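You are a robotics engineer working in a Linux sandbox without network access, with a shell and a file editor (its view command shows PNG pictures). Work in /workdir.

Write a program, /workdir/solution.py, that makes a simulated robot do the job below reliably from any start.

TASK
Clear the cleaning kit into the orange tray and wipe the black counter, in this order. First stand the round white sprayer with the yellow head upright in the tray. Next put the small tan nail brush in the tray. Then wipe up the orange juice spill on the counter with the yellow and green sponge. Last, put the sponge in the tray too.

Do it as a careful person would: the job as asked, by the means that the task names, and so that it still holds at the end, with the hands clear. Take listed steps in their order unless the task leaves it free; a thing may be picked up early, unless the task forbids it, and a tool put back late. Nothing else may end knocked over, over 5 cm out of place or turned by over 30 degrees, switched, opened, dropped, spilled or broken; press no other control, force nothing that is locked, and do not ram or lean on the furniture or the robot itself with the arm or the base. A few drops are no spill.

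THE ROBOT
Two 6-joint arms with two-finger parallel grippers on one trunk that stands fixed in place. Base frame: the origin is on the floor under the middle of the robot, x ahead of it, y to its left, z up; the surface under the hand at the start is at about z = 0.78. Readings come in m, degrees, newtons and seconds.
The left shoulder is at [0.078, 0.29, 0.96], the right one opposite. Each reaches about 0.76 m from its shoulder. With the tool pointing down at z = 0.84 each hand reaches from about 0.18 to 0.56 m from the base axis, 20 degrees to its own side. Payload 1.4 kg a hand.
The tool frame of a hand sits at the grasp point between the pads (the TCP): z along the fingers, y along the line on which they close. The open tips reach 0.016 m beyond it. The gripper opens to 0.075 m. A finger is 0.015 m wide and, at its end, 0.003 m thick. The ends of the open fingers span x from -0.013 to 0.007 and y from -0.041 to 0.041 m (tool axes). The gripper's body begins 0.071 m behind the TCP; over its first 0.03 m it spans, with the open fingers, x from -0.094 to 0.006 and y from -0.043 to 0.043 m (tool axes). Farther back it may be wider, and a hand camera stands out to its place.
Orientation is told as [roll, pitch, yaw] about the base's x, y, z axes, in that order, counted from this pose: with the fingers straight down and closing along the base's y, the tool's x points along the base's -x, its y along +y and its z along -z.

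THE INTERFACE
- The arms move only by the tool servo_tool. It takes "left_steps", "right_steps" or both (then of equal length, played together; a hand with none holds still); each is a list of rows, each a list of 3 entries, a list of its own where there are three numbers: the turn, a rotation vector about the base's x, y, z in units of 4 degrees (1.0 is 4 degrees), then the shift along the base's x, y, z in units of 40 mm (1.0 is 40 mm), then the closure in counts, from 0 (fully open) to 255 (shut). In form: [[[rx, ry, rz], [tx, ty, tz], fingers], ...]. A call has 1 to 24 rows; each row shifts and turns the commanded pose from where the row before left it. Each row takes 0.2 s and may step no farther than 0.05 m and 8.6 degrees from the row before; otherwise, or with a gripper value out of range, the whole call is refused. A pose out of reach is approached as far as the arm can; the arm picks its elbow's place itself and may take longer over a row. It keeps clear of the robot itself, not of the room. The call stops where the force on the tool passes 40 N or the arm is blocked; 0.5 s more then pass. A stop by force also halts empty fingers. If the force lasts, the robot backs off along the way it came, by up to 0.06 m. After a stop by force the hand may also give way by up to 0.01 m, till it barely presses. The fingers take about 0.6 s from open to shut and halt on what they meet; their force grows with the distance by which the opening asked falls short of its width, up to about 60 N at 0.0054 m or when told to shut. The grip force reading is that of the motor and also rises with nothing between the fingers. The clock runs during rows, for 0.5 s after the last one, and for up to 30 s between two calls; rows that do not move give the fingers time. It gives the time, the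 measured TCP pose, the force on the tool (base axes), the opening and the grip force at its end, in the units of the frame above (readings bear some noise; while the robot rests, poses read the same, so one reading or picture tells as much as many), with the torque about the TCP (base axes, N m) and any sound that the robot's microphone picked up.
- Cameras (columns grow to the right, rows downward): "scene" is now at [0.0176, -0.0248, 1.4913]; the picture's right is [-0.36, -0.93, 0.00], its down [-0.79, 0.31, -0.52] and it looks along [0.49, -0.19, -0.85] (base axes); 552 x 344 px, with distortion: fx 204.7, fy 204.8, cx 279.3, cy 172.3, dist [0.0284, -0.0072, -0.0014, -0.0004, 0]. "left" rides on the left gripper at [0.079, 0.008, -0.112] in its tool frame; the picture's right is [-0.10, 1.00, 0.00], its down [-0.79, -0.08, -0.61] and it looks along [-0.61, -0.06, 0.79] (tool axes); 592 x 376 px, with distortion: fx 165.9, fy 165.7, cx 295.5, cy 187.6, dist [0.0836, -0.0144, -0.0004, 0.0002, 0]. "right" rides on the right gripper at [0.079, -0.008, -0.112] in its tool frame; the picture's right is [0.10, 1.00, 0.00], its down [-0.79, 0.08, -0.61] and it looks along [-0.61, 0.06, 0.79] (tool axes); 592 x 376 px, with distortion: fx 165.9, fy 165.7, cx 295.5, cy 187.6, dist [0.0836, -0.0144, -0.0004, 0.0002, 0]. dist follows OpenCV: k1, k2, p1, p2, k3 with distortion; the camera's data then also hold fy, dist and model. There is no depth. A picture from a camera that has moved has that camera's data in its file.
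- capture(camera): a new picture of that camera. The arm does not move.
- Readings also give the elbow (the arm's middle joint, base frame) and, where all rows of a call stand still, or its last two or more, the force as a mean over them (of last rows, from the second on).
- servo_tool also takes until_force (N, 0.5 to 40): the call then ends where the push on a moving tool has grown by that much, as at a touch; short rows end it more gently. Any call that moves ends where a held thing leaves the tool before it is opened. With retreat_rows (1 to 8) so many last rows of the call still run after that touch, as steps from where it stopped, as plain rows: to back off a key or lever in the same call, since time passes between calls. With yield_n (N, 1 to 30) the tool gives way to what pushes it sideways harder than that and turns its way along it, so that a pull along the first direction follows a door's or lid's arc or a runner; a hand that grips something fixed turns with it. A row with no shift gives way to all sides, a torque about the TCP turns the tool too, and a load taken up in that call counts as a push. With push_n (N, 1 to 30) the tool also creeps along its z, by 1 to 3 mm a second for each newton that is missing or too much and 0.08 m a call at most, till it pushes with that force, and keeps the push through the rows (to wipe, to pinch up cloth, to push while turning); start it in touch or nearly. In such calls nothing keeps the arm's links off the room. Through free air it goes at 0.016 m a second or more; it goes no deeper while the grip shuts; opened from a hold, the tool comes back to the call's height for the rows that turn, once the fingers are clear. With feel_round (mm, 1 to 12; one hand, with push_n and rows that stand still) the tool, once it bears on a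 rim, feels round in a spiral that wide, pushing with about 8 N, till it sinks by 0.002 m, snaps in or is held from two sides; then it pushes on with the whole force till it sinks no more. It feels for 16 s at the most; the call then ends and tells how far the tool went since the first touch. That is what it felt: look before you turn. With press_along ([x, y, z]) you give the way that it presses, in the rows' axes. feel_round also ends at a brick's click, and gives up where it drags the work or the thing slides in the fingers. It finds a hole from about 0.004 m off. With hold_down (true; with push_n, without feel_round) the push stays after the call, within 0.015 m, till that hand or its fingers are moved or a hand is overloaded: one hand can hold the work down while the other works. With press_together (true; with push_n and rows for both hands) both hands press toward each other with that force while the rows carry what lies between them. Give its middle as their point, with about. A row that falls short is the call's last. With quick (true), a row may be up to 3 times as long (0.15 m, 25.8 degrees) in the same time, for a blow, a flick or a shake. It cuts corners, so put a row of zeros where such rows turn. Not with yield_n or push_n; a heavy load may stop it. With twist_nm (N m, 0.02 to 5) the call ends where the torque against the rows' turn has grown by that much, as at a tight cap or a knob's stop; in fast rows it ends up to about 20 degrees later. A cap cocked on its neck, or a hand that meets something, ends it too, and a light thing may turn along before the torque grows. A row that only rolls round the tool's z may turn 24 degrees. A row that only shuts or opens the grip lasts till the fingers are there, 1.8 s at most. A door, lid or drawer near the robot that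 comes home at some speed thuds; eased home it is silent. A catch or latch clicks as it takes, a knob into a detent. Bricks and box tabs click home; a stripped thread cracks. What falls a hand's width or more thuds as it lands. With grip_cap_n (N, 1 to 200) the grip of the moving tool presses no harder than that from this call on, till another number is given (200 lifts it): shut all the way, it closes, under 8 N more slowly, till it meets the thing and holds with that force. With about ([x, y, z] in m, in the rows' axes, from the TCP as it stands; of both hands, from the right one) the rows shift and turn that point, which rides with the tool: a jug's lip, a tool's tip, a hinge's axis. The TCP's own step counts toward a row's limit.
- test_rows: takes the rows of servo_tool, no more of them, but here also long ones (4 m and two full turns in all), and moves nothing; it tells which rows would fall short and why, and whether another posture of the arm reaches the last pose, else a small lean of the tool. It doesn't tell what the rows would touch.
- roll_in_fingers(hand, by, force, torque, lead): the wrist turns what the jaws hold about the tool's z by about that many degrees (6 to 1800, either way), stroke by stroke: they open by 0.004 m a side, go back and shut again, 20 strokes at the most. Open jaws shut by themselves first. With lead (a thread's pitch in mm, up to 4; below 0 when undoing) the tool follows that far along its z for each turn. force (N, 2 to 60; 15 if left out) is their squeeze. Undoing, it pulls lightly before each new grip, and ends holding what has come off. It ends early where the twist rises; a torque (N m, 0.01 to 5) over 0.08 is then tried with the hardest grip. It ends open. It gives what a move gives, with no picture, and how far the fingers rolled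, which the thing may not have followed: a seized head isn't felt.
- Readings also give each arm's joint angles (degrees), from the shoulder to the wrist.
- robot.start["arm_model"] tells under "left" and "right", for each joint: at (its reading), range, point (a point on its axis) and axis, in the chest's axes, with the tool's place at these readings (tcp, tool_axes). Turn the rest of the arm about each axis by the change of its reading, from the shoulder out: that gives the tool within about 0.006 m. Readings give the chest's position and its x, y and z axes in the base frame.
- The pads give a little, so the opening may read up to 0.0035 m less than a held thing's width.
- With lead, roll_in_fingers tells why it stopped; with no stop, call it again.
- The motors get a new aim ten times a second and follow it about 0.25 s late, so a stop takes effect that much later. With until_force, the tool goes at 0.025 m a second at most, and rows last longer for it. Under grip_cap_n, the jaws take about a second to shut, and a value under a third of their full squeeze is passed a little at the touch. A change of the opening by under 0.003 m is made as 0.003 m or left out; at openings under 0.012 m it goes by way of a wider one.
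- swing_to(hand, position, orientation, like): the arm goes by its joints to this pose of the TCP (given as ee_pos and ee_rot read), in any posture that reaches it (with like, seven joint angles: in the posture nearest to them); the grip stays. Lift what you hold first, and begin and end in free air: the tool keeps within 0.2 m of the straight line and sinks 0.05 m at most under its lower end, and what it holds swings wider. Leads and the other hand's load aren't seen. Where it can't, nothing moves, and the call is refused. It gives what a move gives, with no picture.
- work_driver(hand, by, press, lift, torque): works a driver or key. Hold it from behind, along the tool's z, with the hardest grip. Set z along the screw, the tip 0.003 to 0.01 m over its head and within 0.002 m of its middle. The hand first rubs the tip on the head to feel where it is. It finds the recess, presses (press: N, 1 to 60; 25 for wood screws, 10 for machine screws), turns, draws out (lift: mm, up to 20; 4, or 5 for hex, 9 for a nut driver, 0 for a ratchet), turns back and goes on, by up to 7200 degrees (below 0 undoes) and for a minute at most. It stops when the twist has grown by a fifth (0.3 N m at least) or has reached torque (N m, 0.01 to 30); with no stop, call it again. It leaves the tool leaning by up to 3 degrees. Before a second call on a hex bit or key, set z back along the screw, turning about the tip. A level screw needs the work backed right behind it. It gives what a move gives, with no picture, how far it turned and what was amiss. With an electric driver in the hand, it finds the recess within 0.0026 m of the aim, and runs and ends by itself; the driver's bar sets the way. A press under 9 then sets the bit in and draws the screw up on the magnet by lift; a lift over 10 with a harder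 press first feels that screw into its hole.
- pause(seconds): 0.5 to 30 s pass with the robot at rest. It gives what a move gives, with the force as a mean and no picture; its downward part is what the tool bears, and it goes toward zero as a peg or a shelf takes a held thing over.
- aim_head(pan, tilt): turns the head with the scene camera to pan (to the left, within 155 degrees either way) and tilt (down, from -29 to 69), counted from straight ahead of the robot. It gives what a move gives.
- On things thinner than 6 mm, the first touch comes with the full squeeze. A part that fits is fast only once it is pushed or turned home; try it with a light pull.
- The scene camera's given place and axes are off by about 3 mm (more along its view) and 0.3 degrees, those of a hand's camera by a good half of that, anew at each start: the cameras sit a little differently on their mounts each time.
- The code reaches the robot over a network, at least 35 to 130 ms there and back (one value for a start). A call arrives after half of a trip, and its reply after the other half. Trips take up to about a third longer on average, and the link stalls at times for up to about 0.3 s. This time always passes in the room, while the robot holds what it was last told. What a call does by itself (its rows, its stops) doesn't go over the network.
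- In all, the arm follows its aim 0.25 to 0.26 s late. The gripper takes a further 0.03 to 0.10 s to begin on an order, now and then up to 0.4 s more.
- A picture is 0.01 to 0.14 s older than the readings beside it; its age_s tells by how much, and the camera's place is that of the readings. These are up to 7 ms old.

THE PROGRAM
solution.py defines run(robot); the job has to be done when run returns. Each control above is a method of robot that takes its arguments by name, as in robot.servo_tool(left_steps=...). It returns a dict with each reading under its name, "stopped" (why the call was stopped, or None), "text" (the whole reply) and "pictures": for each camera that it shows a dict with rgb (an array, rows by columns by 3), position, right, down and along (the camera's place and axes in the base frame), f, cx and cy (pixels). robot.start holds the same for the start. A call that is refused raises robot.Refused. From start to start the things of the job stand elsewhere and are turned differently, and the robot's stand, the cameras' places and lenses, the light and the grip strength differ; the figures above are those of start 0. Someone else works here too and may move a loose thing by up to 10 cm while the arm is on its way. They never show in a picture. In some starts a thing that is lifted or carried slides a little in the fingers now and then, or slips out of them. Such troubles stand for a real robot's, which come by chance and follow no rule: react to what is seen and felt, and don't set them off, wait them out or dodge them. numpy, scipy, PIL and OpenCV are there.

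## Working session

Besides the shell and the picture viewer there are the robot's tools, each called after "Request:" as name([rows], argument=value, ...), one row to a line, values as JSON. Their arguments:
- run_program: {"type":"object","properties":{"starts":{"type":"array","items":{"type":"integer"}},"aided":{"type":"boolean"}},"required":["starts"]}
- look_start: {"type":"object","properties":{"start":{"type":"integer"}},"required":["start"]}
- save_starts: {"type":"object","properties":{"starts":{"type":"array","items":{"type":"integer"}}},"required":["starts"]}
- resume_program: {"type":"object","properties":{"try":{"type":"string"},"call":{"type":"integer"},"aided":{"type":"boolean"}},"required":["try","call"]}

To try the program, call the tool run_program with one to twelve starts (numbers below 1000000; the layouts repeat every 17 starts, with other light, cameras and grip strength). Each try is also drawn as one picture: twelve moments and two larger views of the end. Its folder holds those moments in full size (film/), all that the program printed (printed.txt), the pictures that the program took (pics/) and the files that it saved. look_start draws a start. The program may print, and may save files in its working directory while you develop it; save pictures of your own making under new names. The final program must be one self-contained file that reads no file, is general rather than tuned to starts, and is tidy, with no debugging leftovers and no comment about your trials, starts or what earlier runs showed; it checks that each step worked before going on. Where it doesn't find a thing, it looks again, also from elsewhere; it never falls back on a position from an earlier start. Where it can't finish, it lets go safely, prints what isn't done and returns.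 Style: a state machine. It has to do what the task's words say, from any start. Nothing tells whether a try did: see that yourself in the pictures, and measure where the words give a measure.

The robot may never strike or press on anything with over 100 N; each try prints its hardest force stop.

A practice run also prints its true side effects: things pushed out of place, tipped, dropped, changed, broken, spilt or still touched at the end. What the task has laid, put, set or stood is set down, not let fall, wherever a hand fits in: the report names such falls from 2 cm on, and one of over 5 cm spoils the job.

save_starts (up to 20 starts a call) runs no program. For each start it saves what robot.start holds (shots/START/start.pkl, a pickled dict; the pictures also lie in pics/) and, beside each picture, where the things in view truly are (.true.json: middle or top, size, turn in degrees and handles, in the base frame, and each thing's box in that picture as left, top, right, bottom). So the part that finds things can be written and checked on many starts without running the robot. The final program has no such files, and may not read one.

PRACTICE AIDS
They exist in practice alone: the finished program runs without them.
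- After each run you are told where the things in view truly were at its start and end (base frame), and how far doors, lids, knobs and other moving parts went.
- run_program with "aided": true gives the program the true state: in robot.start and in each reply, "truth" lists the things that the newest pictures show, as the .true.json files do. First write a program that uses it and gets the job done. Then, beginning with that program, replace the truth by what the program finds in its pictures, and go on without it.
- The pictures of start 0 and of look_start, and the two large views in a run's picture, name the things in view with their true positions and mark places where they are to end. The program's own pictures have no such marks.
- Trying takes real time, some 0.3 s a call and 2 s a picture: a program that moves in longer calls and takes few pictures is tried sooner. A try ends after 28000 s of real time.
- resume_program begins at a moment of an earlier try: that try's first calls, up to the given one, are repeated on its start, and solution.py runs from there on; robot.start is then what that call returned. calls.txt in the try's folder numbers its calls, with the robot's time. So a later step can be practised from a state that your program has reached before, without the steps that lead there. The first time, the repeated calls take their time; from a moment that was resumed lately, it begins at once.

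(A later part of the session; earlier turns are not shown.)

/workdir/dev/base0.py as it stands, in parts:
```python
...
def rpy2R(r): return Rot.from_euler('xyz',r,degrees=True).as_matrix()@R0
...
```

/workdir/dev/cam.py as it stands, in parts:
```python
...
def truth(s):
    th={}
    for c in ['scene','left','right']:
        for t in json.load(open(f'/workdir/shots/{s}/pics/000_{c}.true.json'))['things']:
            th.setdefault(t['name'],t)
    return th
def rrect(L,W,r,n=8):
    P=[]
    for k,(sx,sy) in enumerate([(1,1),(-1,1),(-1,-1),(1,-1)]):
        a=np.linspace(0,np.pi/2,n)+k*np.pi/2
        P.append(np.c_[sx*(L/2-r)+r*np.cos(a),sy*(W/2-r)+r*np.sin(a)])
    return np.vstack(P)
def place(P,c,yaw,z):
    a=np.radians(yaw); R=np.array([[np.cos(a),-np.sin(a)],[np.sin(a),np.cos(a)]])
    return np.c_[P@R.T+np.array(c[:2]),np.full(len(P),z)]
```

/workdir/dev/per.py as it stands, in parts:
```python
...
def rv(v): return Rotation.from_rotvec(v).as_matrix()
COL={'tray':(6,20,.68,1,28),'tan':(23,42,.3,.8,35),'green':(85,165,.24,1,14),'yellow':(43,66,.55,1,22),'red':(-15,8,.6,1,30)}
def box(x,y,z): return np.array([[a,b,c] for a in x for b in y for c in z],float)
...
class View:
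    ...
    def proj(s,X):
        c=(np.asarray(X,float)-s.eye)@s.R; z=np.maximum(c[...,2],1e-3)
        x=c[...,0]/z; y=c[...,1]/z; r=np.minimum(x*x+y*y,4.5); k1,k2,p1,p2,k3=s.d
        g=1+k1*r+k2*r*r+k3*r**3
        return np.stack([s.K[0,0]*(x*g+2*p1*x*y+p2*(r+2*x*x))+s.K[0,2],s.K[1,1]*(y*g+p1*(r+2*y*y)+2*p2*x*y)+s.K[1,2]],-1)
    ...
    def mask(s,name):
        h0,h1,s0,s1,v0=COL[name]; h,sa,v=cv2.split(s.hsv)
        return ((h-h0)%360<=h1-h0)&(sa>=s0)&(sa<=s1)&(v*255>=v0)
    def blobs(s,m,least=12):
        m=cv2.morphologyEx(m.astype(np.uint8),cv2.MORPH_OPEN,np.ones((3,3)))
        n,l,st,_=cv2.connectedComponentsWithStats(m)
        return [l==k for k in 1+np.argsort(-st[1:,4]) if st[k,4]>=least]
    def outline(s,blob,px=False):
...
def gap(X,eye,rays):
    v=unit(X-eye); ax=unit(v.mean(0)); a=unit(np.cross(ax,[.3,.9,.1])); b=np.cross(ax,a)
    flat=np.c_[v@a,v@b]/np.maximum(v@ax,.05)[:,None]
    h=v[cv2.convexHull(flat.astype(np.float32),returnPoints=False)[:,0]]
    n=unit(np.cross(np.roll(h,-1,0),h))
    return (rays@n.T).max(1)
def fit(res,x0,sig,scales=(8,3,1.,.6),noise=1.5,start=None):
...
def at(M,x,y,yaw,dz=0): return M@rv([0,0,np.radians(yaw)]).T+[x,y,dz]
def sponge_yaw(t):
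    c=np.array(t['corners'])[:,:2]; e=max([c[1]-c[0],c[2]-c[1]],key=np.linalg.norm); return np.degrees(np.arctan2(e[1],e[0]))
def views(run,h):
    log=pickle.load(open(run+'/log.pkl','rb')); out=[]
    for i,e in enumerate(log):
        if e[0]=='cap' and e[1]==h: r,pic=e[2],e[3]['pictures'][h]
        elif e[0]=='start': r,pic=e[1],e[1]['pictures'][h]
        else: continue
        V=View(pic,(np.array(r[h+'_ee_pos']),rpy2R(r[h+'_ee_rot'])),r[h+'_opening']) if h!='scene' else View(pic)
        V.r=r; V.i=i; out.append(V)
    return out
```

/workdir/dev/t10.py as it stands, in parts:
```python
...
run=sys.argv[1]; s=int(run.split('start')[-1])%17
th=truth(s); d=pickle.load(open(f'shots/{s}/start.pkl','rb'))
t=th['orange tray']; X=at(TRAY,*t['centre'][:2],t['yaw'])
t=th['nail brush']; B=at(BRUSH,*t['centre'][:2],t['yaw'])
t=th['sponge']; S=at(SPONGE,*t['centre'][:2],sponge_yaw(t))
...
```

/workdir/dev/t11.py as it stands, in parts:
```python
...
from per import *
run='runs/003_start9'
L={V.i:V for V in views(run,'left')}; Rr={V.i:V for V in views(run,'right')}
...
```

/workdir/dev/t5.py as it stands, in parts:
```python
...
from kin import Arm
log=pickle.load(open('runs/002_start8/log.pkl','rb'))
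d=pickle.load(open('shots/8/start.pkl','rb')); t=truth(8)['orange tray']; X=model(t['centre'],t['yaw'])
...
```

View /workdir/viz/a.png

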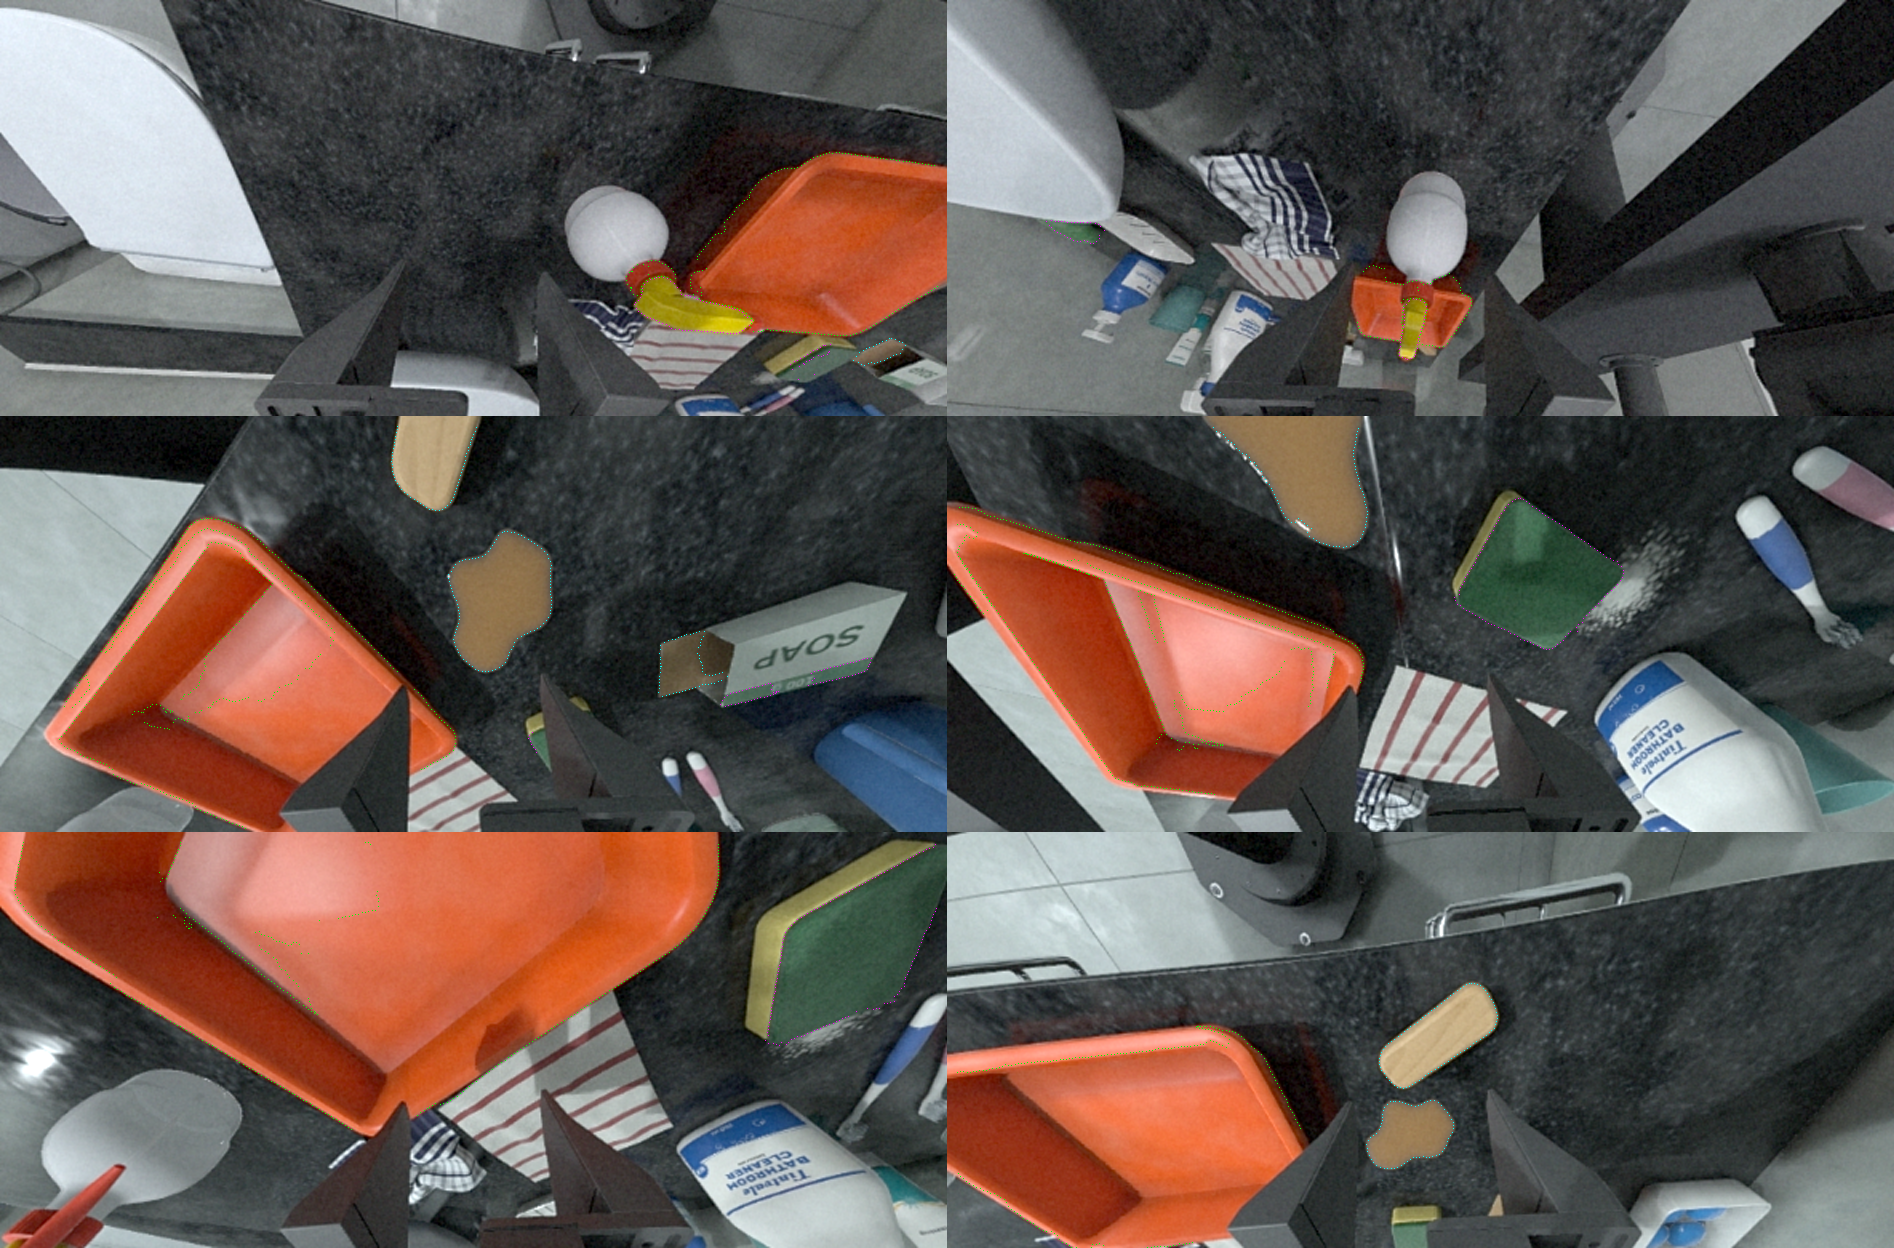

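```bash
cd /workdir && sed -i "s/'tray':(6,20,.68,1,28)/'tray':(4,20,.3,1,30)/" dev/per.py && cat > dev/t12.py <<'EOF'
import sys; sys.path.insert(0,'dev')
from per import *
np.set_printoptions(precision=1,suppress=True,linewidth=170)
names='tr tin tz0 tz1 bL bW bLt bWt br  br_ bin bz1 bz0 bL_ bW_ sL sW sz'.split()
p0=np.array([20,2,832,836,232,169,256,193,15, 12,3,810,798,95,36, 90,60,812.])
def slab(L,W,r,z): return place(rrect(L/1e3,W/1e3,r/1e3,5),[0,0],0,z/1e3)
def shapes(p):
    tr,tin,tz0,tz1,bL,bW,bLt,bWt,br,br_,bin_,bz1,bz0,bL_,bW_,sL,sW,sz=p
    rim=np.vstack([slab(276,213,tr,tz0),slab(276,213,tr,tz1),slab(276-2*tin,213-2*tin,tr-tin,838)])
    body=np.vstack([slab(bL,bW,br,780.5),slab(bLt,bWt,br,832)])
    brush=np.vstack([slab(bL_,bW_,br_,bz0),slab(bL_,bW_,br_,bz1),slab(bL_-2*bin_,bW_-2*bin_,br_-bin_,814)])
    sp=np.vstack([slab(sL,sW,3,sz),slab(sL,sW,3,781)])
    return {'tray':[rim,body],'brush':[brush],'sponge':[sp]}
obs=[]
for run in ['runs/002_start8','runs/003_start9']+[f'shots/{s}' for s in range(17)]:
    s=int(run.replace('start','/').split('/')[-1]); th=truth(s%17)
    ps={'tray':(*th['orange tray']['centre'][:2],th['orange tray']['yaw']),'brush':(*th['nail brush']['centre'][:2],th['nail brush']['yaw']),'sponge':(*th['sponge']['centre'][:2],sponge_yaw(th['sponge']))}
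    for h in ['left','right']:
        if run.startswith('shots'):
            if h=='right': continue
            r=pickle.load(open(run+'/start.pkl','rb')); Vs=[View(r['pictures'][h],(np.array(r[h+'_ee_pos']),rpy2R(r[h+'_ee_rot'])))]
        elif '002' in run:
            Vs=[]
            for e in pickle.load(open(run+'/log.pkl','rb')):
                if e[0]=='go': r=e[4]
                elif e[1]==h: Vs.append(View(e[2]['pictures'][h],(np.array(r[h+'_ee_pos']),rpy2R(r[h+'_ee_rot']))))
        else: Vs=[V for V in views(run,h) if V.i not in(4,5,6,10,12,14,16)]
        for V in Vs:
            V.ps=ps; V.items=[]; S=shapes(p0); V.tag=(run,h)
            for k,m in [('tray',V.mask('tray')),('brush',V.mask('tan')),('sponge',V.mask('green')|V.mask('yellow'))]:
                if h=='right' and k!='tray': continue
                best=None
                for b in V.blobs(m,150)[:1 if k=='tray' else 4]:
                    r=V.outline(b)
                    if len(r)>30:
                        g=np.median(abs(gap(at(S[k][0],*ps[k]),V.eye,r)))
                        if g<.1 and(best is None or g<best[0]): best=(g,r)
                if best: V.items.append((k,best[1][::2]))
            if V.items and V.items[0][0]=='tray': obs.append(V)
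def res(V,x,S):
    Q=rv(np.radians(x[:3])); e=V.tool[0]+Q@(V.eye-V.tool[0])+x[3:]/1000
    return np.concatenate([np.min([gap(at(M,*V.ps[k]),e,r@Q.T) for M in S[k]],0) for k,r in V.items])*V.f
p=p0.copy(); S=shapes(p); sig=np.array([3,3,3,8,8,8.])
for V in obs: V.x,r,_=fit(lambda x:res(V,x,S),np.zeros(6),sig,scales=(20,8,3,1)); V.ok=np.mean(abs(r)<1.5)
obs=[V for V in obs if V.ok>.55]; print(len(obs))
for it in range(8):
    S=shapes(p); Sd=[shapes(p+e*.05) for e in np.eye(len(p))]; H=np.eye(len(p))/25; g=(p-p0)/25; med=[]
    for V in obs:
        V.x,r,_=fit(lambda x:res(V,x,S),np.zeros(6),sig,scales=(1,),start=V.x)
        w=1/(1+r**2)**2; A=np.stack([(res(V,V.x,s)-r)/.05 for s in Sd],1); B=np.stack([(res(V,V.x+e*.01,S)-r)/.01 for e in np.eye(6)],1)
        Hb=B.T@(B*w[:,None])+np.diag(2/sig**2); C=A.T@(B*w[:,None])
        H+=A.T@(A*w[:,None])-C@np.linalg.solve(Hb,C.T); g+=A.T@(w*r); med.append(np.median(abs(r)))
    p=p-np.linalg.solve(H,g); print(np.mean(med).round(3),p)
print(dict(zip(names,p.round(1).tolist())))
for V in obs:
    if 'runs' in V.tag[0]: print(V.tag[0][-6:],V.tag[1],(V.tool[0]*100).round(),V.x,[k for k,_ in V.items])
EOF
time python3 dev/t12.py
```

```text
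62
0.239 [ 21.1   4.3 829.5 834.  228.5 168.1 256.3 193.1  12.9  12.    3.8 809.7 798.2  94.7  35.6  89.5  61.9 810.1]
0.209 [ 21.3   4.6 829.  833.7 224.1 166.6 257.2 192.6  11.1  12.    4.1 809.6 798.3  94.6  35.6  89.4  63.  809.7]
0.188 [ 21.3   4.9 828.7 833.6 222.8 164.5 257.7 193.4  10.7  12.    3.5 809.5 798.4  94.6  35.6  89.5  63.6 809.4]
0.179 [ 21.3   5.2 828.6 833.5 222.  163.5 258.4 193.8  10.9  12.    4.  809.7 798.4  94.6  35.6  89.7  63.9 809.3]
0.173 [ 21.3   5.3 828.6 833.4 221.4 163.3 259.2 193.8  11.3  12.    3.4 809.7 798.4  94.6  35.6  90.   64.1 809.2]
0.169 [ 21.4   5.4 828.4 833.4 220.4 163.2 259.6 193.8  11.   12.    4.4 809.5 798.1  94.6  35.6  90.2  64.2 809.1]
0.166 [ 21.4   5.3 828.7 833.6 219.6 162.9 259.7 193.7  10.7  12.    3.2 809.8 798.5  94.6  35.6  90.5  64.3 809.3]
0.163 [ 21.4   6.  828.2 833.1 219.7 163.5 260.1 193.9  11.   12.    4.2 809.3 798.   94.6  35.6  90.6  64.4 808.8]
{'tr': 21.4, 'tin': 6.0, 'tz0': 828.2, 'tz1': 833.1, 'bL': 219.7, 'bW': 163.5, 'bLt': 260.1, 'bWt': 193.9, 'br': 11.0, 'br_': 12.0, 'bin': 4.2, 'bz1': 809.3, 'bz0': 798.0, 'bL_': 94.6, 'bW_': 35.6, 'sL': 90.6, 'sW': 64.4, 'sz': 808.8}
start8 left [33. 25. 97.] [ 2.9  1.9  1.6  3.   4.5 -1.8] ['tray', 'brush', 'sponge']
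start8 left [33. 25. 88.] [ 4.   0.9  2.6  2.4  3.8 -4.1] ['tray', 'brush']
start8 left [33. 25. 87.] [ 3.2  1.5  1.8  2.6  4.5 -1.5] ['tray', 'brush']
start8 left [42. 22. 89.] [  2.1   4.8   2.2   4.8   6.  -11.8] ['tray', 'brush', 'sponge']
start8 left [52. 22. 89.] [ 1.8  1.1  0.7 -0.6  7.2 -3. ] ['tray', 'sponge']
start8 left [58. 22. 90.] [  1.1   4.2   2.8  -3.5  12.9 -14. ] ['tray', 'sponge']
start8 left [42. 10. 92.] [ 3.6  1.   1.9  4.6  6.6 -4.5] ['tray', 'sponge']
start8 left [39.  5. 97.] [ 4.1  0.6  1.9  7.8  5.3 -5.8] ['tray', 'brush']
start8 left [33. 25. 97.] [ 3.1  2.1  1.4  3.4  3.7 -2.3] ['tray', 'brush']
start8 left [ 24.  46. 103.] [ 0.6  3.2  1.7  0.1 -4.1 -2. ] ['tray', 'brush']
start8 right [ 33. -32. 103.] [-1.  -4.1  0.8  1.2  2.3  1.7] ['tray']
start8 right [ 33. -32. 103.] [-0.5 -2.4  0.2  5.6  1.   0.4] ['tray']
start8 right [ 33. -32. 103.] [ 0.1 -2.6  0.2  4.7  1.9  0.8] ['tray']
start8 right [ 33. -32.  98.] [ 0.6 -2.1 -0.2  3.   0.5 -1.5] ['tray']
start8 right [ 33. -32. 103.] [ 0.2 -2.7  0.1  3.8  1.4  0.4] ['tray']
start8 right [ 33. -15. 103.] [ 1.5 -3.2  0.7 -0.9 10.  -2.9] ['tray']
start8 right [ 33. -15.  93.] [ 2.2 -2.   1.1  2.4  6.5  1.2] ['tray']
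start8 right [ 33. -15.  93.] [ 1.4 -2.8  0.9  0.1  9.1 -4.9] ['tray']
start9 left [ 32.  23. 103.] [ 0.7  0.8 -0.2 -1.1  2.4  0.9] ['tray', 'brush', 'sponge']
start9 left [36.  3. 96.] [ 1.2  0.  -0.3 -1.3  4.7 -1.3] ['tray', 'sponge']
start9 left [ 33.  20. 100.] [ 1.   0.3 -0.4 -1.9  0.7  1. ] ['tray', 'brush', 'sponge']
start9 left [ 33.  20. 100.] [ 1.1  0.8 -0.2  1.   2.4 -0.6] ['tray', 'brush', 'sponge']
start9 left [ 33.  20. 100.] [ 2.8 -0.5  0.2 -2.4 -2.9 -2.6] ['tray', 'brush', 'sponge']
start9 left [ 33.  20. 100.] [ 0.7  0.6 -0.6 -1.9  0.3 -0.3] ['tray', 'brush']
start9 left [40. 25. 90.] [ 0.4  1.  -0.4 -1.  -0.5 -0.2] ['tray', 'brush', 'sponge']
start9 left [40. 25. 90.] [ 0.7  0.8 -0.2 -0.3  1.5  1.7] ['tray', 'brush']
start9 left [40. 25. 86.] [  4.6   1.9  -1.   -3.4  -4.1 -10.1] ['tray', 'brush', 'sponge']
start9 left [50. 22. 90.] [-0.2  0.4  0.3 -6.3  0.8 -3. ] ['tray', 'sponge']
start9 left [58. 20. 88.] [ 0.7  1.  -0.2 -3.4 -0.4 -4.5] ['tray', 'sponge']
start9 left [45.  5. 91.] [ 1.3  0.9 -0.1 -0.6  3.8 -2.7] ['tray', 'sponge']
start9 left [45.  5. 92.] [ 1.6  0.  -0.1  0.7  2.8 -0.2] ['tray']
start9 left [30. 30. 90.] [ 0.4  1.3 -0.6 -0.3 -0.   1.6] ['tray', 'brush']
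start9 left [ 33.  20. 100.] [ 1.   0.4 -0.2 -1.1  2.6  0.7] ['tray', 'brush', 'sponge']
start9 left [ 24.  46. 102.] [-0.8  1.5 -0.3  0.1  2.6  1.5] ['tray', 'brush']
start9 right [ 30. -39.  99.] [ 1.1 -3.5  2.9 -1.8 -2.6 -0.6] ['tray']
start9 right [ 25. -45. 102.] [ 0.5 -3.5  2.6 -3.3 -5.8 -2.3] ['tray']
start9 right [ 33. -38. 100.] [ 1.5 -2.8  2.4 -2.  -4.  -1.6] ['tray']
start9 right [ 33. -38. 100.] [-0.2 -2.8  2.6  4.3 -1.8 -0.9] ['tray']
start9 right [ 36. -36. 103.] [ 0.1 -3.9  2.9  2.3 -1.6  0.5] ['tray']
start9 right [ 36. -25. 104.] [ 0.3 -1.9  3.9  0.5  4.1  1.2] ['tray']
start9 right [ 32. -23. 102.] [-0.6 -1.3  3.8  1.1  5.   2.2] ['tray']
start9 right [ 36. -25. 104.] [ 0.3 -2.1  4.  -0.   4.7  1.6] ['tray']
start9 right [ 36. -10. 104.] [ 1.1 -2.3  3.5 -4.3  4.5  0.7] ['tray']
start9 right [40. -3. 98.] [ 1.2 -2.   3.6 -4.6  2.9 -0.3] ['tray']
start9 right [34. -8. 99.] [ 1.9 -0.9  3.5 -7.1  7.7 -2.3] ['tray']
real	0m14.634s
user	0m14.226s
sys	0m0.663s
```

```bash
cd /workdir
cat > dev/t13.py <<'EOF'
import sys; sys.path.insert(0,'dev')
from per import *
run='runs/003_start9'
Rr={V.i:V for V in views(run,'right')}; L={V.i:V for V in views(run,'left')}
X={36:[0.3,-1.9,3.9,0.5,4.1,1.2],37:[-0.6,-1.3,3.8,1.1,5.,2.2],41:[1.9,-0.9,3.5,-7.1,7.7,-2.3],34:[1,-4,2.4,2,0,-1],35:[0.1,-3.9,2.9,2.3,-1.6,0.5],27:[1.3,0.9,-0.1,-0.6,3.8,-2.7]}
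ims=[]
for i,pl in [(37,'yz'),(36,'yz'),(41,'yz'),(41,'xy'),(36,'xy'),(34,'xy'),(34,'xz'),(27,'xz')]:
    V=Rr[i] if i>31 else L[i]; x=np.array(X[i]); Q=rv(np.radians(x[:3])); import copy; V=copy.copy(V); V.eye=V.tool[0]+Q@(V.eye-V.tool[0])+x[3:]/1000; V.R=Q@V.R
    a,b=np.meshgrid(np.arange(-.08,.08,1/3000),np.arange(.2,-.01,-1/3000))
    P={'yz':np.stack([a*0,a+.01,b],-1),'xz':np.stack([a,a*0,b],-1),'xy':np.stack([a,b-.09,a*0+.186],-1)}[pl]+[.36,-.22,.78]
    u=V.proj(P).astype(np.float32); im=cv2.remap(V.rgb[:,:,::-1],u[...,0],u[...,1],cv2.INTER_CUBIC); im=(255*np.clip(im/200.,0,1)**.7).astype(np.uint8)
    for k in range(0,480,30):
        for l in range(0,630,30): cv2.circle(im,(k,l),1,(0,255,0),-1)
    cv2.circle(im,{'yz':(210,600),'xz':(240,600),'xy':(240,330)}[pl],5,(255,255,0),1)
    cv2.putText(im,f'{i} {pl} {(V.eye-[.36,-.22,.78]).round(2)}',(5,20),0,.6,(0,255,255),2); ims.append(im[:630,:480])
cv2.imwrite('viz/a.png',np.vstack([np.hstack(ims[:4]),np.hstack(ims[4:])]))
EOF
python3 dev/t13.py
```

```text
(no output)
```

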